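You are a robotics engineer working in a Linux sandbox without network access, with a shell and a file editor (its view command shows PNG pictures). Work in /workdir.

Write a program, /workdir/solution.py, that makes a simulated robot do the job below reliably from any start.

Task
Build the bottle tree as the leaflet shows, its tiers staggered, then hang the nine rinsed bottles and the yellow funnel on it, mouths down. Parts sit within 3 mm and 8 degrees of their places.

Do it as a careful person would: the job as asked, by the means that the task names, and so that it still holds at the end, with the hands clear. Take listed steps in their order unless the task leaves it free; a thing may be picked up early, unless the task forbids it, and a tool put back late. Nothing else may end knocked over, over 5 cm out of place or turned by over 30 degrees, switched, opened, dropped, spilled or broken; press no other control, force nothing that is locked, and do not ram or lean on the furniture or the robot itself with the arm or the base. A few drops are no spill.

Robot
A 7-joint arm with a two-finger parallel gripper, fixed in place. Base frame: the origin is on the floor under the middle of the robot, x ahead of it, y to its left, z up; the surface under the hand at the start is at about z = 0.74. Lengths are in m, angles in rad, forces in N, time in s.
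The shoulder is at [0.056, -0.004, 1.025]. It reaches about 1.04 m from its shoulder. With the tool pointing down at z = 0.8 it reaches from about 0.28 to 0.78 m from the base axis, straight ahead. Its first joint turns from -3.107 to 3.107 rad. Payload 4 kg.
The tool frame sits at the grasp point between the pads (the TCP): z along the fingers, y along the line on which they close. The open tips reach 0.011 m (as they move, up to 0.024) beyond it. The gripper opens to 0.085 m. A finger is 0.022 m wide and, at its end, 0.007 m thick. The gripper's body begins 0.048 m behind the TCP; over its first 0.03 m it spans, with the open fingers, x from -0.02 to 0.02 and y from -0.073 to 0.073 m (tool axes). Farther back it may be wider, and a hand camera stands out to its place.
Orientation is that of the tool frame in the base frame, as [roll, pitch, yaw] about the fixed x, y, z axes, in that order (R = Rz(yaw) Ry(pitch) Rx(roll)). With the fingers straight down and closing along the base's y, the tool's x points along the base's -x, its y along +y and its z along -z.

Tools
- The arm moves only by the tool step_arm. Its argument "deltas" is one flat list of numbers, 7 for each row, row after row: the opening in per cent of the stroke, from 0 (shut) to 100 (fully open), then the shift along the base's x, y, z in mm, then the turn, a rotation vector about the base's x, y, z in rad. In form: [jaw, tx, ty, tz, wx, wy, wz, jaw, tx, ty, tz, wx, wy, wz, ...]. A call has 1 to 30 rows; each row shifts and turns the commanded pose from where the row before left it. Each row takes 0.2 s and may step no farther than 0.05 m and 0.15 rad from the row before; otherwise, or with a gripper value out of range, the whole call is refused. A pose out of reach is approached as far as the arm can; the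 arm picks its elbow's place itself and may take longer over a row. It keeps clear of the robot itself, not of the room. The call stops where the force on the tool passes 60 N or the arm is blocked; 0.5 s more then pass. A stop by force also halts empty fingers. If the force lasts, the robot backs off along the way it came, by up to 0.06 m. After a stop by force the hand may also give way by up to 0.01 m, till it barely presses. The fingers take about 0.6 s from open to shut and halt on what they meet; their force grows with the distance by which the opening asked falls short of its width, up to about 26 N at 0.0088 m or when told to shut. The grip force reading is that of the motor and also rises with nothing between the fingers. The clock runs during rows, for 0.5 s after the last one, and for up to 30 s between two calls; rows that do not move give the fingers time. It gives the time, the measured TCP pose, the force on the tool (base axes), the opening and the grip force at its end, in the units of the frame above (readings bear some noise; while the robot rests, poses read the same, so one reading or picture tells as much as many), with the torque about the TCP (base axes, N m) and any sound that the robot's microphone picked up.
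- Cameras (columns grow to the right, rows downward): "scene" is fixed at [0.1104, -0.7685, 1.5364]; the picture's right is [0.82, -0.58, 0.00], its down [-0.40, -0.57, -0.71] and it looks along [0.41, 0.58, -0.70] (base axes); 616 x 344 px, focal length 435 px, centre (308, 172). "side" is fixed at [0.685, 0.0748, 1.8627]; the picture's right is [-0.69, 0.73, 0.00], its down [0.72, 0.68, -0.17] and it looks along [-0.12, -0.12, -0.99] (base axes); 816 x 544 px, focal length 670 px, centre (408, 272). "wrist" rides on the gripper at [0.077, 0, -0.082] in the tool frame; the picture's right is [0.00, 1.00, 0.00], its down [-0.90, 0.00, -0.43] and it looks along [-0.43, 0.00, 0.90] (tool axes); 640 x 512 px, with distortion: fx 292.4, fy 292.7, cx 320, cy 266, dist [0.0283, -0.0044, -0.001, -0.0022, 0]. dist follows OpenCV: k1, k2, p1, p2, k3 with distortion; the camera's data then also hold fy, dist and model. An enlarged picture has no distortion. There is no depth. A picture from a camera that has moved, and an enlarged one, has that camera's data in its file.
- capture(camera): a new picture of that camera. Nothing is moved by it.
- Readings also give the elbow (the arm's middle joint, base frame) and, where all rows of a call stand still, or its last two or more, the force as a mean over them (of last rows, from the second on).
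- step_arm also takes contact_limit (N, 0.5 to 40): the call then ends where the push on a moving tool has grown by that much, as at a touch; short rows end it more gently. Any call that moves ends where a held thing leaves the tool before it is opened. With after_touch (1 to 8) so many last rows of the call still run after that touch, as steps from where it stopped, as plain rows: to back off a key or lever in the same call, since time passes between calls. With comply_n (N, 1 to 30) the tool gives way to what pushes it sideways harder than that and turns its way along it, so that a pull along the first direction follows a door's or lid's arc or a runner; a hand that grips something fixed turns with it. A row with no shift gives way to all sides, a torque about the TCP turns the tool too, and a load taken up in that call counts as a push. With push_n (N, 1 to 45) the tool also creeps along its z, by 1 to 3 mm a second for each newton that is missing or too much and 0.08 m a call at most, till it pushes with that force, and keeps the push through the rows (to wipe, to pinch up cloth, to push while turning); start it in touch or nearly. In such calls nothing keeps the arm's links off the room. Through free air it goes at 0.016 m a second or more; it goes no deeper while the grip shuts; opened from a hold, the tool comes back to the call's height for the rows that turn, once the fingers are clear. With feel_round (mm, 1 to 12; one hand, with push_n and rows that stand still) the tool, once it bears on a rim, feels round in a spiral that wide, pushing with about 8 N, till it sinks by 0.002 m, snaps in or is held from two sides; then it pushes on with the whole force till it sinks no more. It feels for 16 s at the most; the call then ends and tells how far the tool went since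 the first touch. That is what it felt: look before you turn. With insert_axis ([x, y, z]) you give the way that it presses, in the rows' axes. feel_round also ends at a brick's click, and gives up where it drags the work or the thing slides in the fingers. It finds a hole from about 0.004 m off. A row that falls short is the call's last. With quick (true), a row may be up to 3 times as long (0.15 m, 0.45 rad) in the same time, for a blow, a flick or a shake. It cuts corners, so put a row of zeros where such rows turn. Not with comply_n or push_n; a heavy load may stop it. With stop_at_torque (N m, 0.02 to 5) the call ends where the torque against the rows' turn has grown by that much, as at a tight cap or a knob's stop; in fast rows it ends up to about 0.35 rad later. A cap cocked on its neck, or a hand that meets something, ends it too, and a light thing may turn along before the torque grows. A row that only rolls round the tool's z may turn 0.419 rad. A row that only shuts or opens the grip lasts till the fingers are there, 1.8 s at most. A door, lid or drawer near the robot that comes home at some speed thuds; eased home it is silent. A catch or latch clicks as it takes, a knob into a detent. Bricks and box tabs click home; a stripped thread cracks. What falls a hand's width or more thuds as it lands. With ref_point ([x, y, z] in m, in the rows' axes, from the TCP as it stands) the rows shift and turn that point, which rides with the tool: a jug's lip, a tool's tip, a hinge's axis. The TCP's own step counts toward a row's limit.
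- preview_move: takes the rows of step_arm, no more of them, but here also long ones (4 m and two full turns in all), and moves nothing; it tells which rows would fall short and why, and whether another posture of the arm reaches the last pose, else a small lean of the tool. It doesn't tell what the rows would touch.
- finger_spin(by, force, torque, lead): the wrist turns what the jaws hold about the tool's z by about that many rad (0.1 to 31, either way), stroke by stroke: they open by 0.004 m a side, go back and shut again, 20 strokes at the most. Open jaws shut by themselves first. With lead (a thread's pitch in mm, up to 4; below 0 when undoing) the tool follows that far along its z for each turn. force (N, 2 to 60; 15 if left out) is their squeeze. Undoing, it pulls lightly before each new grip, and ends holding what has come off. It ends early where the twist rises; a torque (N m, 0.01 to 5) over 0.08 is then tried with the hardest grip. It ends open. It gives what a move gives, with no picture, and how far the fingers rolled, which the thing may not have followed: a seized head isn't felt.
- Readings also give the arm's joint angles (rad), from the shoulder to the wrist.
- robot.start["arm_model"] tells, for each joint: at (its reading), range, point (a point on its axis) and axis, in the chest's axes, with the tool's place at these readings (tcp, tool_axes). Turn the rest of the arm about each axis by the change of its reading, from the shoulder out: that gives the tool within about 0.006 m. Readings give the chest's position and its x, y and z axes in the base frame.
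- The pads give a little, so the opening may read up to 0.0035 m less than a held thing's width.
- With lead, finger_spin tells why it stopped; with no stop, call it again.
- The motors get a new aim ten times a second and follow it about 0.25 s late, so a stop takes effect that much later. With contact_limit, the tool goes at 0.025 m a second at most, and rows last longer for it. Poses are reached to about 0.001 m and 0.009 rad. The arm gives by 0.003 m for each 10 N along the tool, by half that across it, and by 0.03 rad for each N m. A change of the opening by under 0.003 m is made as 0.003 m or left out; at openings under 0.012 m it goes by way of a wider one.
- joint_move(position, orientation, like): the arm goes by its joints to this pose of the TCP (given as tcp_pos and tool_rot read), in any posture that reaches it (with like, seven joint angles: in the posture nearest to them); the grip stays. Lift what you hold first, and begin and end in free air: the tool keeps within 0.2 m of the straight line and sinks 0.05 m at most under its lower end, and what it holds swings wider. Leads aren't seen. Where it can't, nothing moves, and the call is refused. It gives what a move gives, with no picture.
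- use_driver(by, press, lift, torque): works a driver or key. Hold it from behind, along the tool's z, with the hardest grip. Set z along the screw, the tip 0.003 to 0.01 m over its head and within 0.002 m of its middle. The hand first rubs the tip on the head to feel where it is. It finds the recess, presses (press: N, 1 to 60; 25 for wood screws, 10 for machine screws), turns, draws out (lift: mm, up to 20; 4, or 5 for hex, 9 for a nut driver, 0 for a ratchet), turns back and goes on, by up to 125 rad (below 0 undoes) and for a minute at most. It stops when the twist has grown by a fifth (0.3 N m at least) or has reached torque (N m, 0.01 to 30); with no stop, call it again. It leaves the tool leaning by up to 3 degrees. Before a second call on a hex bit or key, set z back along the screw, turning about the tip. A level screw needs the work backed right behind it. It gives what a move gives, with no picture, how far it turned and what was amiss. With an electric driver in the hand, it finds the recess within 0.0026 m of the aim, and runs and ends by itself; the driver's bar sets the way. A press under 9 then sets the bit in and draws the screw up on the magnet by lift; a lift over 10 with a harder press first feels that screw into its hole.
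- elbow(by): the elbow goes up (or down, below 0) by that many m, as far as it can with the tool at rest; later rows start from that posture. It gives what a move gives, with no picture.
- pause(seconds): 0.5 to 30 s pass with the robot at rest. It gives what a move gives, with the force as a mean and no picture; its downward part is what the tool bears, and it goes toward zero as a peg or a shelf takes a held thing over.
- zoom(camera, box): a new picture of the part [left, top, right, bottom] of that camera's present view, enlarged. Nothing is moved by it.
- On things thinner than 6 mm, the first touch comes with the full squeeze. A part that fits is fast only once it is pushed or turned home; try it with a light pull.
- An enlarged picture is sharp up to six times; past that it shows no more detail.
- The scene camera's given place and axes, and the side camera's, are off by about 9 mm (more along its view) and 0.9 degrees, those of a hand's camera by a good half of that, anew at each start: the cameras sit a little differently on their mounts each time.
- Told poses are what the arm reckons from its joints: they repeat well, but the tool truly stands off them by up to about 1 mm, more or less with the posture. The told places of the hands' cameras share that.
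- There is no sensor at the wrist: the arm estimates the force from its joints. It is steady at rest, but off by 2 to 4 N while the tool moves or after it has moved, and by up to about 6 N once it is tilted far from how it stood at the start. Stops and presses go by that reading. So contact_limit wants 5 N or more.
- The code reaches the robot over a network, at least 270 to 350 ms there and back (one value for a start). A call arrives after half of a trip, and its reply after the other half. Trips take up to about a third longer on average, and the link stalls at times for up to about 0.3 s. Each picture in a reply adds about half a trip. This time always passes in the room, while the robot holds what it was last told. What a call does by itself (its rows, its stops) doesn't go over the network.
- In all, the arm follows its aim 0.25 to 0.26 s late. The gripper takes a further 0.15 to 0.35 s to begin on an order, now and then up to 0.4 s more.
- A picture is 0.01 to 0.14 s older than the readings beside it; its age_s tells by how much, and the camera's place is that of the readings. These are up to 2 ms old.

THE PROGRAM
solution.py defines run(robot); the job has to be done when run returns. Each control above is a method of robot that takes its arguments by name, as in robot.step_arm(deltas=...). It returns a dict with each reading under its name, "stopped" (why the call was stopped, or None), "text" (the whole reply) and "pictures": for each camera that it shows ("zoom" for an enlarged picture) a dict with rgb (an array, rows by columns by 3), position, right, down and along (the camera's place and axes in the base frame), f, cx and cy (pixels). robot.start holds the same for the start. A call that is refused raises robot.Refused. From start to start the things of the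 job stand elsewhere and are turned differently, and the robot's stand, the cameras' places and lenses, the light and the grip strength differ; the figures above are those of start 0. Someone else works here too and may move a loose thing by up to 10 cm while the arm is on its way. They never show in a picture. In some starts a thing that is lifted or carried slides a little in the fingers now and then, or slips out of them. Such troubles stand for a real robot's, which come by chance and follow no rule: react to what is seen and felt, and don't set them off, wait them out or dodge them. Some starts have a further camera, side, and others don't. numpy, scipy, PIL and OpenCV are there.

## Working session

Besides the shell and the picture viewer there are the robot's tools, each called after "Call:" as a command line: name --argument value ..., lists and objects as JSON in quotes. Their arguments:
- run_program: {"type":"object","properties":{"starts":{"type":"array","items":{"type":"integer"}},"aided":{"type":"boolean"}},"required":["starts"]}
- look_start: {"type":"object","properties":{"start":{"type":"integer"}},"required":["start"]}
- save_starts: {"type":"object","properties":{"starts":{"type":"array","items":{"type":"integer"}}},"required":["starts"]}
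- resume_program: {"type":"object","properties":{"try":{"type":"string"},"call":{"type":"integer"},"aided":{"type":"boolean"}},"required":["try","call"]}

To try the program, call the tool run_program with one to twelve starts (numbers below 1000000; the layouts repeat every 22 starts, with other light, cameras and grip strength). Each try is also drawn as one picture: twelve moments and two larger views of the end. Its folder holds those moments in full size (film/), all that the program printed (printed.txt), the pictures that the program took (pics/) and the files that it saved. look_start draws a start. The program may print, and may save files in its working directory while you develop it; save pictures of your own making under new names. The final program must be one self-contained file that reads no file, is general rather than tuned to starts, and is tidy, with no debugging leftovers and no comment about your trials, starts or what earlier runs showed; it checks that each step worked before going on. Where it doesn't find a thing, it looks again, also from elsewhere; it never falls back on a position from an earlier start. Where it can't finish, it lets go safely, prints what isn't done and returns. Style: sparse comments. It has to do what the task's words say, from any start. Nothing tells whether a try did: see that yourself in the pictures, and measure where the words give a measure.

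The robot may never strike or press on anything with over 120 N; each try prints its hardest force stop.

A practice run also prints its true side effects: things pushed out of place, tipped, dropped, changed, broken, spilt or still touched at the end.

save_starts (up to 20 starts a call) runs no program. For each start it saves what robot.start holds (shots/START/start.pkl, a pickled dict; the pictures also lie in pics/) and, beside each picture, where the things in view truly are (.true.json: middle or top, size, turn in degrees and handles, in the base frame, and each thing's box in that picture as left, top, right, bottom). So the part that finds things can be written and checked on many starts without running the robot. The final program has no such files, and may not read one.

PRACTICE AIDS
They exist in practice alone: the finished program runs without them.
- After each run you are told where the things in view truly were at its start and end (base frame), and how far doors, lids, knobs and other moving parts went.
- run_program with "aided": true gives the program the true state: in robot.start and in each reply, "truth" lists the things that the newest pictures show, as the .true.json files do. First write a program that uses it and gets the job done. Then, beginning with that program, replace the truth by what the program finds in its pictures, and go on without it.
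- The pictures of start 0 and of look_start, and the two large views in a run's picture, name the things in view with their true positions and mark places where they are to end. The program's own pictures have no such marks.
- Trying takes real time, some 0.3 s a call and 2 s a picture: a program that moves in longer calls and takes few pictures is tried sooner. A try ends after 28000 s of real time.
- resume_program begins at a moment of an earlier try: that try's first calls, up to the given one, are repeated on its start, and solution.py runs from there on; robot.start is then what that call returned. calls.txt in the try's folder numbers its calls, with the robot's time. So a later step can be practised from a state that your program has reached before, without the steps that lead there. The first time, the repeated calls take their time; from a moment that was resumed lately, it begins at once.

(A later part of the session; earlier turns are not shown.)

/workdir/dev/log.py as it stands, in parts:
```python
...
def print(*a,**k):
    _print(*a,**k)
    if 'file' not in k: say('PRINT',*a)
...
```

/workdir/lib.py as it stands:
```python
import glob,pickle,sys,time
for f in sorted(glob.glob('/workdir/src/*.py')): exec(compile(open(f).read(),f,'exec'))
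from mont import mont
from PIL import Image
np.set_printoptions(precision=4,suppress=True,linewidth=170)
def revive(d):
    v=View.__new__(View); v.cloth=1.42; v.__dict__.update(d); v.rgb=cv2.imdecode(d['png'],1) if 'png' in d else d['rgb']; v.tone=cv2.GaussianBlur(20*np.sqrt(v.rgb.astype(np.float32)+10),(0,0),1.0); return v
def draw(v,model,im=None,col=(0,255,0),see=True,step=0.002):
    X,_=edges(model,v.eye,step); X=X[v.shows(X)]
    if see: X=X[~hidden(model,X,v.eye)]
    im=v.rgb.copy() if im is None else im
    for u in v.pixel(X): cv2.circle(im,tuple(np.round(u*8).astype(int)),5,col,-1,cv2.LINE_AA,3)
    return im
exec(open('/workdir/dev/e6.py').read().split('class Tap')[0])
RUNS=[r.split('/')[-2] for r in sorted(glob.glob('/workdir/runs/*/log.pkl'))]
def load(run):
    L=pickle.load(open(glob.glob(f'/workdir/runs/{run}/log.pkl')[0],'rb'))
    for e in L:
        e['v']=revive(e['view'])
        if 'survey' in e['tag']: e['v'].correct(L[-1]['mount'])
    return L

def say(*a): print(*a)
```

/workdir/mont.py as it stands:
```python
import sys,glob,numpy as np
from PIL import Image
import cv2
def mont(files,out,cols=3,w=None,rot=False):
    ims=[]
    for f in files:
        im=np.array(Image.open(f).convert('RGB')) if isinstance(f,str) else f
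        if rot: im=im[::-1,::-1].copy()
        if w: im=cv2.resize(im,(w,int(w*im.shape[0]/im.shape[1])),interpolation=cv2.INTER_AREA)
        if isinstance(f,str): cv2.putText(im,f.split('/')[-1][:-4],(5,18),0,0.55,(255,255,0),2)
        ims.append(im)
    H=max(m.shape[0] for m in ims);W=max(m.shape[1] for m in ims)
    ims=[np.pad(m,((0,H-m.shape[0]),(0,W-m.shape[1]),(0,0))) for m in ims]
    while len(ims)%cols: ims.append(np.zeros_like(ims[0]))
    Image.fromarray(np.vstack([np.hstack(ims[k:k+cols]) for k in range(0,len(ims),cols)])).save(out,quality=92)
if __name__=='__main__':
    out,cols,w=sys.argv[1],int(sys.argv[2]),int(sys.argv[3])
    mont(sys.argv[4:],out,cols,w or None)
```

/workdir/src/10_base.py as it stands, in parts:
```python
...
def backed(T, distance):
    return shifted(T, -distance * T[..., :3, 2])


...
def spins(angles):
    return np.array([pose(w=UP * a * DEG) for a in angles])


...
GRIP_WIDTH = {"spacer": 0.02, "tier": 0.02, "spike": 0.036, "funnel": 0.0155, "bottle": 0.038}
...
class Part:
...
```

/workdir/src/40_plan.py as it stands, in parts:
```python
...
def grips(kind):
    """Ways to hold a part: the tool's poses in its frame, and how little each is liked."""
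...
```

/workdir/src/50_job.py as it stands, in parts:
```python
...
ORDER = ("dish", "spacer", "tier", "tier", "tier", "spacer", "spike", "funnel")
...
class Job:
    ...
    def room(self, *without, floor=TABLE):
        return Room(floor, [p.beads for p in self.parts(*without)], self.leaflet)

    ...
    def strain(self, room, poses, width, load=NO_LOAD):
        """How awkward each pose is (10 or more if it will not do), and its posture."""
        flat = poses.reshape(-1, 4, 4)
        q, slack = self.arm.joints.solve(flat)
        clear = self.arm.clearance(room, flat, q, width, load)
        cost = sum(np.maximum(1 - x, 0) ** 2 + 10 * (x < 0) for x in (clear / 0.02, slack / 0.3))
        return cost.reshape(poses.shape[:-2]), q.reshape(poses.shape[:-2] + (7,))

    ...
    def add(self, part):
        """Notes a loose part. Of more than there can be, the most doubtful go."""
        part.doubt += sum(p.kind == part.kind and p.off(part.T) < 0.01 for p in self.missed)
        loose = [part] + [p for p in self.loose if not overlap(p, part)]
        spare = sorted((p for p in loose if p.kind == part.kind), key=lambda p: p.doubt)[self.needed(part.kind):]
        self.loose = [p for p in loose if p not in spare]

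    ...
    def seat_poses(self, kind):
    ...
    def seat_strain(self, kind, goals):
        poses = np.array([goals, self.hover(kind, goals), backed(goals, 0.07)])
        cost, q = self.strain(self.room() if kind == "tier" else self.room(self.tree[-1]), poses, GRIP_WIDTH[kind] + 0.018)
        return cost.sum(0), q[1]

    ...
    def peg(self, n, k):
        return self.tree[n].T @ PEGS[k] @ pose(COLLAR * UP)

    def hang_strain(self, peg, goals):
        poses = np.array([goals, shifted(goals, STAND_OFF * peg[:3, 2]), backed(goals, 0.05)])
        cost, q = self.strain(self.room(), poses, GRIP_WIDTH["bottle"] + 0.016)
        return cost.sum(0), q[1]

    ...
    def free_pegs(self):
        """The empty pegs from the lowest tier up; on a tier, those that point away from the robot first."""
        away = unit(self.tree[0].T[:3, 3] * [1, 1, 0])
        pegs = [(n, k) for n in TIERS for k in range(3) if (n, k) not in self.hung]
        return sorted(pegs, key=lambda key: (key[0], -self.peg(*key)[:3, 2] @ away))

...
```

```bash
cd /workdir && cat > t19.py <<'EOF'
exec(open('lib.py').read())
class R: pass
for run in sys.argv[1:]:
    L=pickle.load(open(f'runs/{run}/log.pkl','rb')); r=R(); r.start=pickle.load(open(f"shots/{int(run.split('start')[1])%22}/start.pkl",'rb'))
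    j=Job(r); out=[]; seen=set()
    for e in L:
        if not e['tag'].startswith('sight grasp fetch'): continue
        key=(len(e['tree']),len(e['hung']))
        if key in seen: continue
        seen.add(key)
        j.tree=[Part(k,T) for k,T in e['tree']]; j.loose=[Part(k,T) for k,T in e['loose']]; j.hung={k:Part('bottle',T) for k,T in e['hung'].items()}; j.leaflet=e['leaflet']
        if 'hang' in e['tag']:
            kind='bottle'; peg=j.peg(*j.free_pegs()[0]); rolls=spins(range(0,360,15)); later=lambda h: j.hang_strain(peg,(peg@rolls)[:,None]@h)[0].min(0)
        else:
            kind=ORDER[len(j.tree)]; later=lambda h: j.seat_strain(kind,j.seat_poses(kind)[:,None]@h)[0].min(0)
        holds,costs=grips(kind); costs=costs+later(holds); best=[]
        for p in j.loose:
            if p.kind==kind:
                poses=p.T@holds; c,q=j.strain(j.room(p),np.array([poses,backed(poses,0.07)]),GRIP_WIDTH[kind]+0.02); best.append((costs+c.sum(0)).min())
        out.append(f'{kind[:2]}{min(best):.1f}')
    print(run,' '.join(out)); del L
EOF
python3 t19.py 013_start1 013_start7 013_start12 013_start13 013_start15 013_start16 013_start17 014_start18; for r in 013_start1 013_start7 013_start12 013_start13 013_start15 013_start16 013_start17; do grep -h "] plan" runs/$r/notes.txt | awk '{printf "%s%s ", substr($4,1,2), $5}'; echo; done
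```

```text
013_start1 sp0.0 ti0.0 ti0.1 ti0.2 sp0.1 sp0.3 bo0.3 bo0.3 bo0.2 bo1.1 bo0.3 bo0.2 bo0.2 bo0.4 bo0.2 fu0.5
013_start7 sp0.0 ti0.0 ti0.1 ti0.1 sp0.0 sp0.2 bo0.3 bo0.3 bo0.3 bo0.2 bo0.6 bo0.6 bo0.6 bo0.8 bo0.7 fu0.5
013_start12 sp0.0 ti0.0 ti0.1 ti0.1 sp0.0 sp0.2 bo0.3 bo0.3 bo0.2 bo0.3 bo0.3 bo0.3 bo0.2 bo0.5 bo0.2 fu0.4
013_start13 sp0.0 ti0.0 ti0.1 ti0.1 sp0.0 sp0.2 bo0.6 bo0.3 bo0.3 bo0.3 bo0.3 bo0.3 bo0.4 bo0.6 bo0.6 fu0.2
013_start15 sp0.0 ti0.0 ti0.1 ti0.2 sp0.0 sp0.2 bo0.3 bo0.3 bo0.2 bo0.3 bo0.4 bo0.4 bo0.4 bo0.4 bo0.2 fu0.4
013_start16 sp0.0 ti0.0 ti0.0 ti0.1 sp0.1 sp0.2 bo0.3 bo0.3 bo0.2 bo0.4 bo0.2 bo0.4 bo0.4 bo0.4 bo0.4 fu0.2
013_start17 sp0.0 ti0.0 ti0.0 ti0.1 sp0.0 sp0.2 bo0.2 bo0.3 bo0.2 bo0.3 bo0.4 bo0.6 bo0.6 bo0.2 bo0.8 fu0.4
014_start18 sp0.0 ti0.0 ti0.1 ti0.9 sp4.2 sp0.2 bo0.5 bo0.3 bo0.4 bo0.6 bo0.4 bo1.1 bo1.0 bo1.0 bo1.4 fu0.1
sp0.05 ti0.04 ti0.15 ti0.29 sp0.17 sp0.36 bo0.69 bo0.6 bo0.32 bo1.18 bo0.51 bo0.38 bo0.43 bo0.52 bo0.8 bo0.33 fu0.96 
sp0.07 ti0.03 ti0.15 ti0.17 sp0.04 sp0.28 bo0.48 bo0.59 bo0.46 bo0.34 bo0.68 bo0.8 bo1.05 bo1.15 bo1.2 bo1.28 bo0.85 fu0.7 
sp0.06 ti0.03 ti0.15 ti0.18 sp0.05 sp0.29 bo0.52 bo0.64 bo0.35 bo0.48 bo0.5 bo0.48 bo0.52 bo0.53 bo0.33 fu0.56 
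sp0.08 ti0.05 ti0.17 ti0.18 sp0.06 sp0.27 bo0.85 bo0.46 bo0.54 bo0.53 bo0.73 bo0.69 bo0.68 bo0.66 bo0.79 fu0.55 
sp0.07 sp0.04 ti0.03 ti0.17 ti0.17 ti0.29 sp0.03 sp0.29 bo0.57 bo0.46 bo0.49 bo0.57 bo0.87 bo0.82 bo0.78 bo0.83 bo0.7 fu0.62 
sp0.08 ti0.05 ti0.04 ti0.13 sp0.18 sp0.27 bo0.63 bo0.45 bo0.56 bo0.68 bo0.36 bo0.71 bo0.85 bo0.89 bo0.73 fu0.5 
sp0.07 sp0.05 ti0.03 ti0.04 ti0.18 sp0.04 sp0.27 bo0.41 bo0.4 bo0.43 bo0.5 bo0.46 bo0.78 bo0.89 bo0.5 bo0.78 fu0.69 
```

Call:
run_program --starts '[22,24,25,26,27,28,30,31,32,33]' --aided true

```text
start 22: the program ran to its end; ended at 620 s after 287 calls; force stops 0; side effects: none; picture: runs/015_start22/film.png
truly, at the start (base frame, m): drip dish middle [0.63, -0.112, 0.757], turned 18.0 degrees; white spacer middle [0.408, -0.217, 0.76], turned 111.0 degrees; peg tier middle [0.411, -0.343, 0.776], turned -89.0 degrees; rinsed bottle middle [0.452, 0.126, 0.763], turned -175.0 degrees; rinsed bottle middle [0.439, 0.265, 0.763], turned -175.0 degrees; rinsed bottle middle [0.521, 0.132, 0.763], turned -175.0 degrees; peg tier middle [0.522, -0.519, 0.776], turned -94.0 degrees; rinsed bottle middle [0.507, 0.272, 0.763], turned -175.0 degrees; rinsed bottle middle [0.589, 0.139, 0.763], turned -175.0 degrees; rinsed bottle middle [0.576, 0.278, 0.763], turned -175.0 degrees; peg tier middle [0.72, -0.378, 0.776], turned 119.0 degrees; rinsed bottle middle [0.658, 0.145, 0.763], turned -175.0 degrees; rinsed bottle middle [0.645, 0.285, 0.763], turned -175.0 degrees; rinsed bottle middle [0.727, 0.152, 0.763], turned -175.0 degrees; white spacer middle [0.41, -0.103, 0.76], turned 65.0 degrees; top spike middle [0.337, -0.22, 0.778], turned 126.0 degrees
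truly, at the end (base frame, m): drip dish middle [0.63, -0.112, 0.757], turned 18.0 degrees; white spacer middle [0.63, -0.112, 0.778], turned 137.0 degrees; peg tier middle [0.642, -0.124, 0.818], turned -43.0 degrees; rinsed bottle middle [0.555, -0.134, 0.851], turned 107.0 degrees; rinsed bottle middle [0.609, -0.188, 0.898], turned -15.0 degrees; rinsed bottle middle [0.649, -0.036, 0.851], turned -33.0 degrees; peg tier middle [0.625, -0.129, 0.865], turned -105.0 degrees; rinsed bottle middle [0.575, -0.057, 0.898], turned 92.0 degrees; rinsed bottle middle [0.687, -0.166, 0.851], turned 47.0 degrees; rinsed bottle middle [0.683, -0.169, 0.945], turned 23.0 degrees; peg tier middle [0.613, -0.116, 0.912], turned -168.0 degrees; rinsed bottle middle [0.705, -0.091, 0.898], turned -28.0 degrees; rinsed bottle middle [0.553, -0.127, 0.946], turned -79.0 degrees; rinsed bottle middle [0.654, -0.038, 0.945], turned 72.0 degrees; white spacer middle [0.63, -0.112, 0.943], turned 12.0 degrees; top spike middle [0.63, -0.111, 0.985], turned -168.0 degrees
The tree is built; the nine bottles and the funnel hang on it.
time None cpu 53

start 24: the program ran to its end; ended at 761 s after 359 calls; force stops 0; side effects: none; picture: runs/015_start24/film.png
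truly, at the start (base frame, m): drip dish middle [0.596, -0.074, 0.757], turned 86.0 degrees; white spacer middle [0.394, -0.138, 0.76], turned 42.0 degrees; peg tier middle [0.481, -0.278, 0.776], turned -97.0 degrees; rinsed bottle middle [0.375, 0.174, 0.763], turned 177.0 degrees; rinsed bottle middle [0.381, 0.314, 0.763], turned 177.0 degrees; rinsed bottle middle [0.444, 0.171, 0.763], turned 177.0 degrees; peg tier middle [0.47, -0.495, 0.776], turned -88.0 degrees; rinsed bottle middle [0.449, 0.311, 0.763], turned 177.0 degrees; rinsed bottle middle [0.513, 0.168, 0.763], turned 177.0 degrees; rinsed bottle middle [0.518, 0.308, 0.763], turned 177.0 degrees; peg tier middle [0.703, -0.334, 0.776], turned 100.0 degrees; rinsed bottle middle [0.582, 0.166, 0.763], turned 177.0 degrees; rinsed bottle middle [0.587, 0.305, 0.763], turned 177.0 degrees; rinsed bottle middle [0.651, 0.163, 0.763], turned 177.0 degrees; white spacer middle [0.4, -0.047, 0.76], turned 175.0 degrees; top spike middle [0.363, -0.215, 0.778], turned 36.0 degrees
truly, at the end (base frame, m): drip dish middle [0.596, -0.074, 0.757], turned 86.0 degrees; white spacer middle [0.596, -0.075, 0.943], turned 21.0 degrees; peg tier middle [0.594, -0.092, 0.818], turned -96.0 degrees; rinsed bottle middle [0.667, -0.043, 0.851], turned -47.0 degrees; rinsed bottle middle [0.523, -0.104, 0.898], turned -87.0 degrees; rinsed bottle middle [0.587, -0.152, 0.851], turned 13.0 degrees; peg tier middle [0.609, -0.085, 0.865], turned -38.0 degrees; rinsed bottle middle [0.535, -0.025, 0.945], turned 141.0 degrees; rinsed bottle middle [0.532, -0.028, 0.851], turned -107.0 degrees; rinsed bottle middle [0.668, -0.046, 0.945], turned 64.0 degrees; peg tier middle [0.612, -0.068, 0.912], turned 21.0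 degrees; rinsed bottle middle [0.657, -0.123, 0.898], turned 32.0 degrees; rinsed bottle middle [0.582, -0.151, 0.945], turned 37.0 degrees; rinsed bottle middle [0.607, 0.003, 0.898], turned 38.0 degrees; white spacer middle [0.596, -0.074, 0.778], turned 145.0 degrees; top spike middle [0.596, -0.075, 0.985], turned 21.0 degrees
!! call 57 stopped in row 6: the held thing left the tool; the commande ['time_s: 125.3', 'tcp_pos: [0.5103, -0.1263, 0.888]', 'width: 0.0']
Trying again: stopped in row 6: the held thing left the tool; the commanded pose is now the measured one
!! call 96 stopped in row 3: the held thing left the tool; the commande ['time_s: 203.9', 'tcp_pos: [0.4829, -0.2624, 0.863]', 'width: 0.0']
Trying again: stopped in row 3: the held thing left the tool; the commanded pose is now the measured one
The tree is built; the nine bottles and the funnel hang on it.
time None cpu 64

start 25: the program ran to its end; ended at 652 s after 303 calls; force stops 0; side effects: none; picture: runs/015_start25/film.png
truly, at the start (base frame, m): drip dish middle [0.63, -0.163, 0.757], turned 99.0 degrees; white spacer middle [0.422, -0.036, 0.76], turned -78.0 degrees; peg tier middle [0.478, -0.412, 0.776], turned -90.0 degrees; rinsed bottle middle [0.438, 0.105, 0.763], turned 176.0 degrees; rinsed bottle middle [0.446, 0.245, 0.763], turned 176.0 degrees; rinsed bottle middle [0.506, 0.101, 0.763], turned 176.0 degrees; peg tier middle [0.444, -0.594, 0.776], turned -69.0 degrees; rinsed bottle middle [0.515, 0.241, 0.763], turned 176.0 degrees; rinsed bottle middle [0.575, 0.097, 0.763], turned 176.0 degrees; rinsed bottle middle [0.584, 0.237, 0.763], turned 176.0 degrees; peg tier middle [0.702, -0.398, 0.776], turned -98.0 degrees; rinsed bottle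 middle [0.644, 0.093, 0.763], turned 176.0 degrees; rinsed bottle middle [0.653, 0.233, 0.763], turned 176.0 degrees; rinsed bottle middle [0.713, 0.089, 0.763], turned 176.0 degrees; white spacer middle [0.413, -0.104, 0.76], turned -39.0 degrees; top spike middle [0.455, -0.296, 0.778], turned 173.0 degrees
truly, at the end (base frame, m): drip dish middle [0.63, -0.163, 0.757], turned 99.0 degrees; white spacer middle [0.63, -0.163, 0.778], turned -81.0 degrees; peg tier middle [0.633, -0.181, 0.818], turned -81.0 degrees; rinsed bottle middle [0.557, -0.135, 0.851], turned -65.0 degrees; rinsed bottle middle [0.702, -0.193, 0.898], turned 48.0 degrees; rinsed bottle middle [0.642, -0.241, 0.851], turned 55.0 degrees; peg tier middle [0.646, -0.17, 0.865], turned -22.0 degrees; rinsed bottle middle [0.619, -0.086, 0.898], turned 55.0 degrees; rinsed bottle middle [0.691, -0.115, 0.851], turned -51.0 degrees; rinsed bottle middle [0.569, -0.213, 0.898], turned -71.0 degrees; peg tier middle [0.633, -0.181, 0.912], turned -80.0 degrees; rinsed bottle middle [0.69, -0.114, 0.945], turned 40.0 degrees; rinsed bottle middle [0.558, -0.135, 0.946], turned -56.0 degrees; rinsed bottle middle [0.643, -0.241, 0.945], turned -10.0 degrees; white spacer middle [0.63, -0.164, 0.943], turned -80.0 degrees; top spike middle [0.629, -0.163, 0.985], turned 160.0 degrees
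The tree is built; the nine bottles and the funnel hang on it.
time None cpu 58

start 26: the program ran to its end; ended at 646 s after 297 calls; force stops 0; side effects: none; picture: runs/015_start26/film.png
truly, at the start (base frame, m): drip dish middle [0.649, -0.16, 0.757], turned 100.0 degrees; white spacer middle [0.47, -0.048, 0.76], turned -57.0 degrees; peg tier middle [0.569, -0.38, 0.776], turned -94.0 degrees; rinsed bottle middle [0.451, 0.135, 0.763], turned 168.0 degrees; rinsed bottle middle [0.479, 0.272, 0.763], turned 168.0 degrees; rinsed bottle middle [0.518, 0.121, 0.763], turned 168.0 degrees; peg tier middle [0.451, -0.55, 0.776], turned 170.0 degrees; rinsed bottle middle [0.547, 0.258, 0.763], turned 168.0 degrees; rinsed bottle middle [0.586, 0.107, 0.763], turned 168.0 degrees; rinsed bottle middle [0.614, 0.244, 0.763], turned 168.0 degrees; peg tier middle [0.743, -0.432, 0.776], turned -89.0 degrees; rinsed bottle middle [0.653, 0.093, 0.763], turned 168.0 degrees; rinsed bottle middle [0.682, 0.23, 0.763], turned 168.0 degrees; rinsed bottle middle [0.721, 0.079, 0.763], turned 168.0 degrees; white spacer middle [0.44, -0.122, 0.76], turned -53.0 degrees; top spike middle [0.422, -0.253, 0.778], turned 102.0 degrees
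truly, at the end (base frame, m): drip dish middle [0.649, -0.16, 0.757], turned 100.0 degrees; white spacer middle [0.65, -0.161, 0.778], turned -80.0 degrees; peg tier middle [0.653, -0.178, 0.818], turned -80.0 degrees; rinsed bottle middle [0.71, -0.111, 0.851], turned -50.0 degrees; rinsed bottle middle [0.723, -0.188, 0.898], turned 24.0 degrees; rinsed bottle middle [0.576, -0.134, 0.851], turned -64.0 degrees; peg tier middle [0.637, -0.172, 0.865], turned -140.0 degrees; rinsed bottle middle [0.59, -0.212, 0.898], turned -69.0 degrees; rinsed bottle middle [0.663, -0.238, 0.851], turned 29.0 degrees; rinsed bottle middle [0.668, -0.237, 0.945], turned -6.0 degrees; peg tier middle [0.654, -0.178, 0.912], turned -77.0 degrees; rinsed bottle middle [0.635, -0.084, 0.898], turned 99.0 degrees; rinsed bottle middle [0.576, -0.136, 0.946], turned 91.0 degrees; rinsed bottle middle [0.706, -0.109, 0.947], turned -12.0 degrees; white spacer middle [0.65, -0.162, 0.943], turned -77.0 degrees; top spike middle [0.65, -0.162, 0.985], turned 163.0 degrees
The tree is built; the nine bottles and the funnel hang on it.
time None cpu 55

start 27: the program ran to its end; ended at 637 s after 295 calls; force stops 0; side effects: none; picture: runs/015_start27/film.png
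truly, at the start (base frame, m): drip dish middle [0.667, -0.107, 0.757], turned 71.0 degrees; white spacer middle [0.473, -0.048, 0.76], turned -157.0 degrees; peg tier middle [0.526, -0.353, 0.776], turned -128.0 degrees; rinsed bottle middle [0.518, 0.152, 0.763], turned -170.0 degrees; rinsed bottle middle [0.491, 0.29, 0.763], turned -170.0 degrees; rinsed bottle middle [0.586, 0.165, 0.763], turned -170.0 degrees; peg tier middle [0.583, -0.59, 0.776], turned -60.0 degrees; rinsed bottle middle [0.559, 0.303, 0.763], turned -170.0 degrees; rinsed bottle middle [0.654, 0.178, 0.763], turned -170.0 degrees; rinsed bottle middle [0.627, 0.316, 0.763], turned -170.0 degrees; peg tier middle [0.705, -0.343, 0.776], turned -74.0 degrees; rinsed bottle middle [0.721, 0.191, 0.763], turned -170.0 degrees; rinsed bottle middle [0.695, 0.329, 0.763], turned -170.0 degrees; rinsed bottle middle [0.789, 0.205, 0.763], turned -170.0 degrees; white spacer middle [0.453, 0.02, 0.76], turned 172.0 degrees; top spike middle [0.478, -0.199, 0.778], turned -85.0 degrees
truly, at the end (base frame, m): drip dish middle [0.667, -0.107, 0.757], turned 71.0 degrees; white spacer middle [0.668, -0.107, 0.778], turned -169.0 degrees; peg tier middle [0.679, -0.12, 0.818], turned -50.0 degrees; rinsed bottle middle [0.719, -0.167, 0.851], turned 40.0 degrees; rinsed bottle middle [0.744, -0.091, 0.898], turned -32.0 degrees; rinsed bottle middle [0.694, -0.033, 0.851], turned -39.0 degrees; peg tier middle [0.679, -0.121, 0.912], turned -49.0 degrees; rinsed bottle middle [0.642, -0.182, 0.898], turned 28.0 degrees; rinsed bottle middle [0.591, -0.122, 0.851], turned -79.0 degrees; rinsed bottle middle [0.719, -0.167, 0.945], turned 22.0 degrees; peg tier middle [0.662, -0.124, 0.865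], turned -108.0 degrees; rinsed bottle middle [0.616, -0.049, 0.898], turned 132.0 degrees; rinsed bottle middle [0.593, -0.123, 0.947], turned -89.0 degrees; rinsed bottle middle [0.692, -0.035, 0.947], turned -28.0 degrees; white spacer middle [0.668, -0.107, 0.943], turned -169.0 degrees; top spike middle [0.667, -0.107, 0.985], turned -49.0 degrees
The tree is built; the nine bottles and the funnel hang on it.
time None cpu 54

start 28: the program ran to its end; ended at 680 s after 305 calls; force stops 0; side effects: none; picture: runs/015_start28/film.png
truly, at the start (base frame, m): drip dish middle [0.54, 0.386, 0.757], turned -137.0 degrees; white spacer middle [0.332, 0.263, 0.76], turned -168.0 degrees; peg tier middle [0.552, 0.095, 0.776], turned -45.0 degrees; rinsed bottle middle [0.222, 0.424, 0.763], turned -131.0 degrees; rinsed bottle middle [0.115, 0.514, 0.763], turned -131.0 degrees; rinsed bottle middle [0.267, 0.477, 0.763], turned -131.0 degrees; peg tier middle [0.806, 0.049, 0.776], turned -172.0 degrees; rinsed bottle middle [0.159, 0.567, 0.763], turned -131.0 degrees; rinsed bottle middle [0.311, 0.529, 0.763], turned -131.0 degrees; rinsed bottle middle [0.204, 0.619, 0.763], turned -131.0 degrees; peg tier middle [0.747, 0.235, 0.776], turned 46.0 degrees; rinsed bottle middle [0.355, 0.582, 0.763], turned -131.0 degrees; rinsed bottle middle [0.248, 0.672, 0.763], turned -131.0 degrees; rinsed bottle middle [0.4, 0.635, 0.763], turned -131.0 degrees; white spacer middle [0.409, 0.291, 0.76], turned -131.0 degrees; top spike middle [0.673, 0.161, 0.778], turned 13.0 degrees
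truly, at the end (base frame, m): drip dish middle [0.539, 0.387, 0.757], turned -137.0 degrees; white spacer middle [0.539, 0.387, 0.943], turned 157.0 degrees; peg tier middle [0.555, 0.381, 0.818], turned -20.0 degrees; rinsed bottle middle [0.613, 0.36, 0.851], turned 90.0 degrees; rinsed bottle middle [0.601, 0.435, 0.898], turned 82.0 degrees; rinsed bottle middle [0.525, 0.464, 0.851], turned 10.0 degrees; peg tier middle [0.525, 0.376, 0.912], turned -143.0 degrees; rinsed bottle middle [0.466, 0.415, 0.898], turned 115.0 degrees; rinsed bottle middle [0.479, 0.336, 0.851], turned -30.0 degrees; rinsed bottle middle [0.53, 0.464, 0.945], turned 97.0 degrees; peg tier middle [0.553, 0.397, 0.865], turned 38.0 degrees; rinsed bottle middle [0.549, 0.31, 0.899], turned -7.0 degrees; rinsed bottle middle [0.476, 0.34, 0.945], turned -7.0 degrees; rinsed bottle middle [0.611, 0.356, 0.945], turned 48.0 degrees; white spacer middle [0.539, 0.387, 0.778], turned -137.0 degrees; top spike middle [0.539, 0.387, 0.985], turned 37.0 degrees
The tree is built; the nine bottles and the funnel hang on it.
time None cpu 58

start 30: the program ran to its end; ended at 651 s after 299 calls; force stops 0; side effects: none; picture: runs/015_start30/film.png
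truly, at the start (base frame, m): drip dish middle [0.664, -0.068, 0.757], turned 69.0 degrees; white spacer middle [0.436, 0.067, 0.76], turned 118.0 degrees; peg tier middle [0.469, -0.309, 0.776], turned -95.0 degrees; rinsed bottle middle [0.438, 0.228, 0.763], turned 172.0 degrees; rinsed bottle middle [0.457, 0.366, 0.763], turned 172.0 degrees; rinsed bottle middle [0.507, 0.219, 0.763], turned 172.0 degrees; peg tier middle [0.58, -0.45, 0.776], turned -91.0 degrees; rinsed bottle middle [0.525, 0.357, 0.763], turned 172.0 degrees; rinsed bottle middle [0.575, 0.21, 0.763], turned 172.0 degrees; rinsed bottle middle [0.594, 0.348, 0.763], turned 172.0 degrees; peg tier middle [0.707, -0.301, 0.776], turned 1.0 degrees; rinsed bottle middle [0.644, 0.201, 0.763], turned 172.0 degrees; rinsed bottle middle [0.662, 0.339, 0.763], turned 172.0 degrees; rinsed bottle middle [0.712, 0.192, 0.763], turned 172.0 degrees; white spacer middle [0.463, -0.039, 0.76], turned 59.0 degrees; top spike middle [0.411, -0.184, 0.778], turned -41.0 degrees
truly, at the end (base frame, m): drip dish middle [0.664, -0.068, 0.757], turned 69.0 degrees; white spacer middle [0.664, -0.067, 0.943], turned 67.0 degrees; peg tier middle [0.674, -0.081, 0.818], turned -52.0 degrees; rinsed bottle middle [0.712, -0.129, 0.851], turned 38.0 degrees; rinsed bottle middle [0.741, -0.055, 0.898], turned -35.0 degrees; rinsed bottle middle [0.694, 0.005, 0.851], turned -42.0 degrees; peg tier middle [0.674, -0.081, 0.912], turned -53.0 degrees; rinsed bottle middle [0.693, 0.005, 0.945], turned 67.0 degrees; rinsed bottle middle [0.586, -0.078, 0.851], turned -63.0 degrees; rinsed bottle middle [0.712, -0.129, 0.945], turned -9.0 degrees; peg tier middle [0.681, -0.065, 0.865], turned 9.0 degrees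; rinsed bottle middle [0.636, -0.141, 0.898], turned 26.0 degrees; rinsed bottle middle [0.587, -0.077, 0.946], turned -88.0 degrees; rinsed bottle middle [0.614, -0.006, 0.898], turned 58.0 degrees; white spacer middle [0.664, -0.067, 0.778], turned 68.0 degrees; top spike middle [0.664, -0.067, 0.985], turned -53.0 degrees
The tree is built; the nine bottles and the funnel hang on it.
time None cpu 53

start 31: the program ran to its end; ended at 662 s after 296 calls; force stops 0; side effects: none; picture: runs/015_start31/film.png
truly, at the start (base frame, m): drip dish middle [0.639, -0.15, 0.757], turned -107.0 degrees; white spacer middle [0.419, -0.024, 0.76], turned 27.0 degrees; peg tier middle [0.508, -0.394, 0.776], turned -65.0 degrees; rinsed bottle middle [0.474, 0.109, 0.763], turned -171.0 degrees; rinsed bottle middle [0.452, 0.247, 0.763], turned -171.0 degrees; rinsed bottle middle [0.543, 0.12, 0.763], turned -171.0 degrees; peg tier middle [0.539, -0.618, 0.776], turned -74.0 degrees; rinsed bottle middle [0.52, 0.258, 0.763], turned -171.0 degrees; rinsed bottle middle [0.611, 0.131, 0.763], turned -171.0 degrees; rinsed bottle middle [0.588, 0.269, 0.763], turned -171.0 degrees; peg tier middle [0.71, -0.425, 0.776], turned 0.0 degrees; rinsed bottle middle [0.679, 0.142, 0.763], turned -171.0 degrees; rinsed bottle middle [0.656, 0.28, 0.763], turned -171.0 degrees; rinsed bottle middle [0.747, 0.153, 0.763], turned -171.0 degrees; white spacer middle [0.451, -0.113, 0.76], turned 44.0 degrees; top spike middle [0.403, -0.202, 0.778], turned -179.0 degrees
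truly, at the end (base frame, m): drip dish middle [0.639, -0.15, 0.757], turned -107.0 degrees; white spacer middle [0.638, -0.15, 0.943], turned -51.0 degrees; peg tier middle [0.65, -0.162, 0.818], turned -46.0 degrees; rinsed bottle middle [0.691, -0.207, 0.852], turned 42.0 degrees; rinsed bottle middle [0.616, -0.225, 0.898], turned -16.0 degrees; rinsed bottle middle [0.661, -0.075, 0.851], turned -37.0 degrees; peg tier middle [0.655, -0.146, 0.865], turned 12.0 degrees; rinsed bottle middle [0.585, -0.092, 0.898], turned 89.0 degrees; rinsed bottle middle [0.562, -0.169, 0.851], turned 85.0 degrees; rinsed bottle middle [0.715, -0.133, 0.898], turned -31.0 degrees; peg tier middle [0.644, -0.133, 0.912], turned 70.0 degrees; rinsed bottle middle [0.688, -0.21, 0.945], turned 20.0 degrees; rinsed bottle middle [0.561, -0.163, 0.945], turned -80.0 degrees; rinsed bottle middle [0.665, -0.076, 0.945], turned 70.0 degrees; white spacer middle [0.639, -0.15, 0.778], turned 74.0 degrees; top spike middle [0.638, -0.15, 0.985], turned -111.0 degrees
The tree is built; the nine bottles and the funnel hang on it.
time None cpu 55

start 32: the program ran to its end; ended at 706 s after 325 calls; force stops 0; side effects: none; picture: runs/015_start32/film.png
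truly, at the start (base frame, m): drip dish middle [0.597, -0.086, 0.757], turned -88.0 degrees; white spacer middle [0.424, -0.041, 0.76], turned -152.0 degrees; peg tier middle [0.397, -0.276, 0.776], turned -91.0 degrees; rinsed bottle middle [0.407, 0.231, 0.763], turned 178.0 degrees; rinsed bottle middle [0.412, 0.371, 0.763], turned 178.0 degrees; rinsed bottle middle [0.476, 0.229, 0.763], turned 178.0 degrees; peg tier middle [0.481, -0.472, 0.776], turned 98.0 degrees; rinsed bottle middle [0.481, 0.369, 0.763], turned 178.0 degrees; rinsed bottle middle [0.545, 0.226, 0.763], turned 178.0 degrees; rinsed bottle middle [0.55, 0.366, 0.763], turned 178.0 degrees; peg tier middle [0.595, -0.284, 0.776], turned -95.0 degrees; rinsed bottle middle [0.614, 0.224, 0.763], turned 178.0 degrees; rinsed bottle middle [0.619, 0.364, 0.763], turned 178.0 degrees; rinsed bottle middle [0.683, 0.222, 0.763], turned 178.0 degrees; white spacer middle [0.358, -0.157, 0.76], turned 67.0 degrees; top spike middle [0.433, 0.065, 0.778], turned -17.0 degrees
truly, at the end (base frame, m): drip dish middle [0.597, -0.086, 0.757], turned -88.0 degrees; white spacer middle [0.597, -0.087, 0.778], turned -148.0 degrees; peg tier middle [0.583, -0.096, 0.865], turned -149.0 degrees; rinsed bottle middle [0.601, -0.165, 0.851], turned 49.0 degrees; rinsed bottle middle [0.667, -0.124, 0.898], turned 42.0 degrees; rinsed bottle middle [0.528, -0.051, 0.851], turned -71.0 degrees; peg tier middle [0.583, -0.078, 0.912], turned 150.0 degrees; rinsed bottle middle [0.667, -0.05, 0.946], turned 30.0 degrees; rinsed bottle middle [0.663, -0.044, 0.851], turned -38.0 degrees; rinsed bottle middle [0.597, -0.166, 0.945], turned 46.0 degrees; peg tier middle [0.598, -0.104, 0.818], turned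 -87.0 degrees; rinsed bottle middle [0.596, -0.01, 0.899], turned 61.0 degrees; rinsed bottle middle [0.532, -0.048, 0.946], turned 97.0 degrees; rinsed bottle middle [0.531, -0.128, 0.898], turned -78.0 degrees; white spacer middle [0.598, -0.087, 0.943], turned 30.0 degrees; top spike middle [0.597, -0.088, 0.985], turned -90.0 degrees
!! call 89 stopped in row 3: the held thing left the tool; the commande ['time_s: 182.0', 'tcp_pos: [0.4843, -0.4907, 0.8639]', 'width: 0.0']
Trying again: stopped in row 3: the held thing left the tool; the commanded pose is now the measured one
The tree is built; the nine bottles and the funnel hang on it.
time None cpu 69

start 33: the program ran to its end; ended at 715 s after 318 calls; force stops 0; side effects: none; picture: runs/015_start33/film.png
truly, at the start (base frame, m): drip dish middle [0.588, -0.026, 0.757], turned -176.0 degrees; white spacer middle [0.416, -0.053, 0.76], turned -82.0 degrees; peg tier middle [0.475, -0.332, 0.776], turned 17.0 degrees; rinsed bottle middle [0.434, 0.245, 0.763], turned 171.0 degrees; rinsed bottle middle [0.456, 0.384, 0.763], turned 171.0 degrees; rinsed bottle middle [0.502, 0.235, 0.763], turned 171.0 degrees; peg tier middle [0.514, -0.505, 0.776], turned -64.0 degrees; rinsed bottle middle [0.524, 0.373, 0.763], turned 171.0 degrees; rinsed bottle middle [0.57, 0.224, 0.763], turned 171.0 degrees; rinsed bottle middle [0.592, 0.363, 0.763], turned 171.0 degrees; peg tier middle [0.65, -0.238, 0.776], turned 92.0 degrees; rinsed bottle middle [0.639, 0.214, 0.763], turned 171.0 degrees; rinsed bottle middle [0.66, 0.352, 0.763], turned 171.0 degrees; rinsed bottle middle [0.707, 0.203, 0.763], turned 171.0 degrees; white spacer middle [0.473, -0.193, 0.76], turned 68.0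 degrees; top spike middle [0.406, -0.14, 0.778], turned 105.0 degrees
truly, at the end (base frame, m): drip dish middle [0.68, -0.053, 0.757], turned -174.0 degrees; white spacer middle [0.68, -0.053, 0.943], turned -116.0 degrees; peg tier middle [0.67, -0.039, 0.865], turned 125.0 degrees; rinsed bottle middle [0.724, -0.118, 0.852], turned 33.0 degrees; rinsed bottle middle [0.758, -0.047, 0.898], turned -39.0 degrees; rinsed bottle middle [0.713, 0.018, 0.851], turned -24.0 degrees; peg tier middle [0.689, -0.068, 0.912], turned -57.0 degrees; rinsed bottle middle [0.635, 0.011, 0.898], turned 124.0 degrees; rinsed bottle middle [0.602, -0.06, 0.851], turned -39.0 degrees; rinsed bottle middle [0.715, 0.015, 0.947], turned 38.0 degrees; peg tier middle [0.687, -0.038, 0.818], turned 65.0 degrees; rinsed bottle middle [0.647, -0.124, 0.898], turned 22.0 degrees; rinsed bottle middle [0.603, -0.058, 0.947], turned -95.0 degrees; rinsed bottle middle [0.723, -0.119, 0.945], turned 14.0 degrees; white spacer middle [0.68, -0.053, 0.778], turned 65.0 degrees; top spike middle [0.68, -0.053, 0.985], turned 124.0 degrees
Trying again: the tree did not stay where it was
The tree is built; the nine bottles and the funnel hang on it.
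time None cpu 56
```

```bash
cd /workdir && ls runs | tail -11 && grep -c RESYNC runs/015*/notes.txt; grep -h -E "RESYNC|SHORT" runs/015*/notes.txt | cut -c1-200 | head -30
```

```text
014_start21
015_start22
015_start24
015_start25
015_start26
015_start27
015_start28
015_start30
015_start31
015_start32
015_start33
runs/015_start22/notes.txt:5
runs/015_start24/notes.txt:3
runs/015_start25/notes.txt:3
runs/015_start26/notes.txt:4
runs/015_start27/notes.txt:2
runs/015_start28/notes.txt:4
runs/015_start30/notes.txt:3
runs/015_start31/notes.txt:1
runs/015_start32/notes.txt:2
runs/015_start33/notes.txt:2
[9 49.0] RESYNC [ 0.002   0.0001 -0.0002] [ 0.001  -0.0041 -0.0039]
[26 123.4] SHORT [-0.0006  0.0002 -0.0041] [-0.0027  0.0002  0.0029] [-0.372  0.841 -0.34   1.246  0.272  1.096  0.834] [-1.1 -0.6  4.2]
[26 125.5] SHORT [-0.0005  0.0002 -0.0041] [-0.0027  0.0002  0.0029] [-0.374  0.841 -0.34   1.248  0.271  1.094  0.834] [ 0.1 -1.2 -0.1]
[41 222.6] RESYNC [-0.0017  0.0003 -0.0025] [0.0022 0.0005 0.002 ]
[62 366.2] RESYNC [-0.0005 -0.0007 -0.002 ] [-0.0001  0.0029 -0.0006]
[76 469.1] RESYNC [0.0013 0.0019 0.0018] [-0.0013 -0.0015  0.0007]
[92 557.5] RESYNC [-0.0009 -0.     -0.0019] [-0.0003  0.0031 -0.0038]
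[62 357.3] RESYNC [-0.0021 -0.0001  0.0004] [ 0.0012 -0.0023 -0.0034]
[93 566.6] RESYNC [ 0.0001  0.0006 -0.002 ] [-0.0011  0.0026  0.0009]
[102 618.6] RESYNC [ 0.0019 -0.     -0.0009] [ 0.0022 -0.0052  0.0006]
[34 168.1] RESYNC [-0.0003 -0.0009 -0.0024] [-0.0005 -0.0041  0.0045]
[75 447.8] RESYNC [-0.0016  0.0007 -0.0012] [-0.0014 -0.0009 -0.0007]
[91 539.0] RESYNC [ 0.0004 -0.0016 -0.0012] [ 0.0016 -0.0005 -0.001 ]
[38 206.1] RESYNC [-0.002  -0.0006 -0.0016] [-0.001  -0.0002  0.0026]
[68 415.6] RESYNC [-0.0003 -0.0007 -0.0023] [-0.0005  0.0046 -0.0015]
[89 557.8] RESYNC [-0.0007  0.0018 -0.0017] [-0.0045  0.0005 -0.002 ]
[93 579.2] RESYNC [ 0.0013 -0.0016 -0.0005] [0.001  0.0024 0.0013]
[22 102.2] SHORT [-0.0006  0.0006 -0.0041] [-0.0024 -0.0014 -0.0008] [-0.18   0.949 -0.002  1.124 -0.003  1.065 -0.152] [-1.3 -0.6  5.5]
[22 104.2] SHORT [-0.0006  0.0006 -0.0041] [-0.0024 -0.0014 -0.0008] [-0.18   0.949 -0.002  1.124 -0.003  1.066 -0.152] [ 0.4 -0.9  0.7]
[35 187.0] RESYNC [-0.0015  0.0009 -0.0012] [-0.0025 -0.0006 -0.003 ]
[97 602.7] RESYNC [-0.0005  0.001  -0.0017] [-0.0003 -0.0007  0.0021]
[26 144.0] RESYNC [-0.0009 -0.0011 -0.0015] [0.0003 0.001  0.0033]
[92 593.4] RESYNC [ 0.0009 -0.0007 -0.0021] [-0.002   0.0008 -0.0037]
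[98 633.1] SHORT [ 0.1479  0.0587 -0.0566] [ 1.3879  1.2335 -0.8973] [ 1.684  0.585 -0.447  2.232  1.093  1.953 -0.435] [1.4 1.6 3.3]
[98 633.1] RESYNC [ 0.6793 -0.0465 -0.2267] [ 2.1043  0.7986 -0.6793]
[98 635.2] SHORT [ 0.3094  0.0925 -0.0258] [ 1.6075  1.223  -0.9363] [ 1.653  0.602 -0.677  2.213  0.948  2.044 -0.546] [0.9 1.1 4.2]
[98 635.2] RESYNC [ 0.7181 -0.0289 -0.2215] [ 2.0455  0.7752 -0.7342]
[61 364.6] RESYNC [ 0.0002  0.0016 -0.0021] [ 0.0011 -0.003   0.0007]
[73 455.7] RESYNC [ 0.0006 -0.0015 -0.0013] [-0.0037  0.0047 -0.0025]
[91 571.8] RESYNC [ 0.0005  0.0005 -0.0028] [0.0008 0.0008 0.0035]
```

View /workdir/runs/015_start32/film.png

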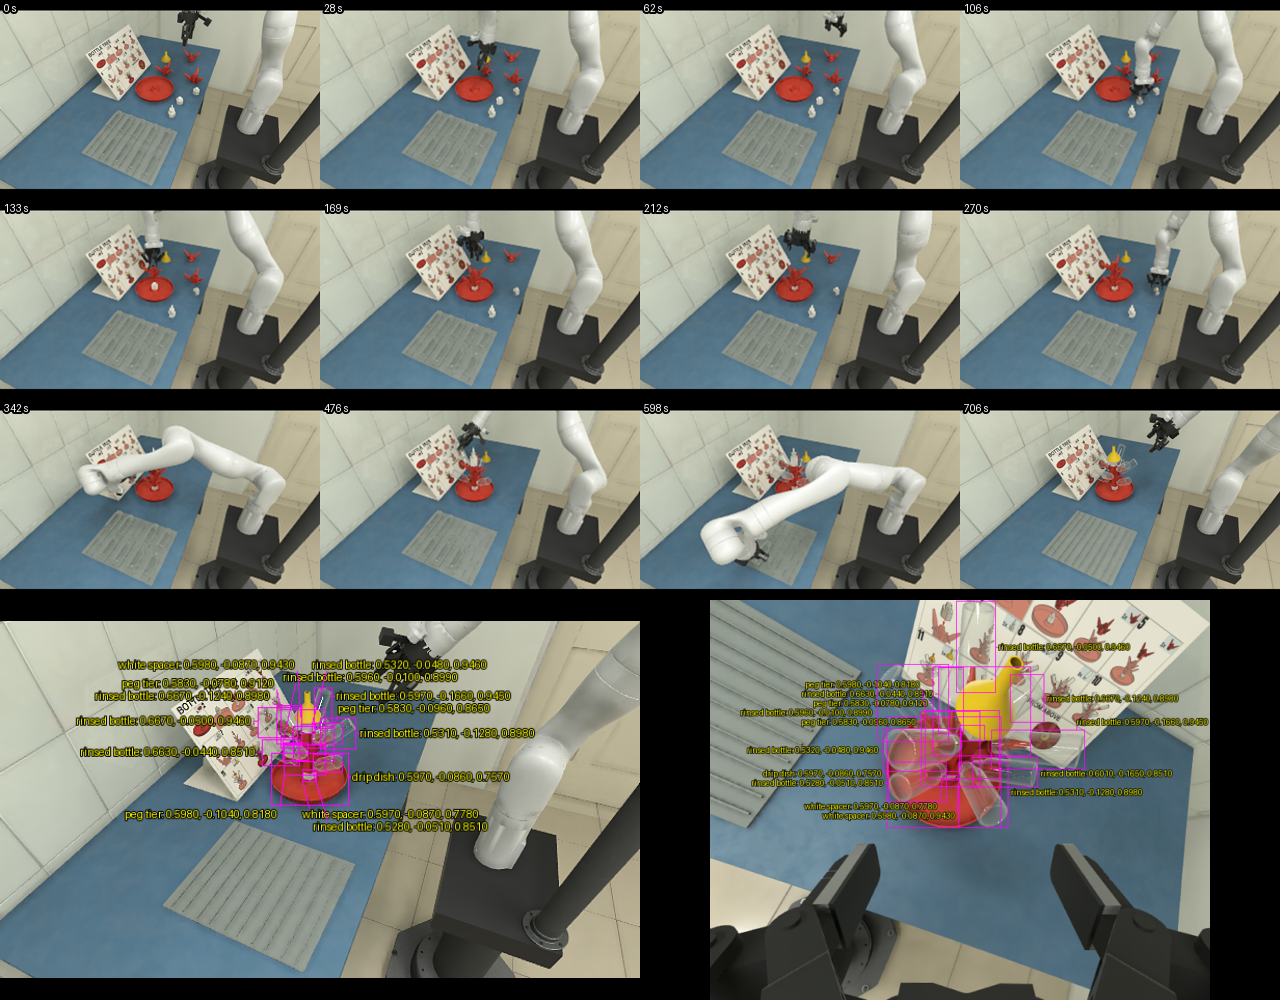

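```bash
cd /workdir && grep -n -B6 -A12 "633.1" runs/015_start28/notes.txt | cut -c1-220; ls runs/015_start28; awk '$0 ~ /6(2[0-9]|3[0-9]|4[0-5])\./' runs/015_start28/calls.txt | cut -c1-400 | tail -14
```

```text
164-[95 610.3] hang 4 1 roll 330 cost 0.0 tilt 65
165-[96 None] target tier [-0.2 -1.1 -0.1  0.  -0.   7.2] 0.56 190
166-[97 None] held bottle [0.9 0.9 0.4 0.  0.  0. ] 0.38
167-[97 625.4] on 3.1 [0.1 0.3 4.9] 
168-[98 None] hung -0.5 0.44
169-[98 None] plan funnel 0.77
170:[98 633.1] SHORT [ 0.1479  0.0587 -0.0566] [ 1.3879  1.2335 -0.8973] [ 1.684  0.585 -0.447  2.232  1.093  1.953 -0.435] [1.4 1.6 3.3]
171:[98 633.1] RESYNC [ 0.6793 -0.0465 -0.2267] [ 2.1043  0.7986 -0.6793]
172-[98 635.2] SHORT [ 0.3094  0.0925 -0.0258] [ 1.6075  1.223  -0.9363] [ 1.653  0.602 -0.677  2.213  0.948  2.044 -0.546] [0.9 1.1 4.2]
173-[98 635.2] RESYNC [ 0.7181 -0.0289 -0.2215] [ 2.0455  0.7752 -0.7342]
174-[99 None] sight funnel 0.7 0.4
175-[100 None] sight funnel 1.0 0.82
176-[100 653.6] grip 0.016
177-[101 None] held funnel [  2.   -0.6  -2.2  -1.5 -23.1  -1.5] 0.75
178-[101 None] target spike [-0.6  0.4 -0.  -0.   0.  -2.9] 0.66 69
179-[101 667.1] seat [-0.2  0.8  3.4] [ 0.2 -0.2  2.6] stopped in row 15: the force on the tool changed b
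180-[102 None] after [-1.  -0.2  3.5 25.9 -5.4 -0. ] 0.74
181-[103 None] tier [ 1.3  0.   0.  -0.  -0.  -3.1] 0.32
182-[103 None] tier [-0.1 -0.8  0.   0.   0.  -2.4] 0.34
183-[103 None] tier [  0.2   0.3  -0.    0.    0.  -33.4] 0.45
calls.txt
film
film.png
log.pkl
notes.txt
pics
printed.txt
solution.py
279 620.1 s zoom
280 622.1 s step_arm
281 625.4 s step_arm
282 627.0 s step_arm
283 628.6 s step_arm
284 629.0 s zoom
285 633.1 s step_arm
286 635.2 s step_arm
287 642.5 s step_arm
```

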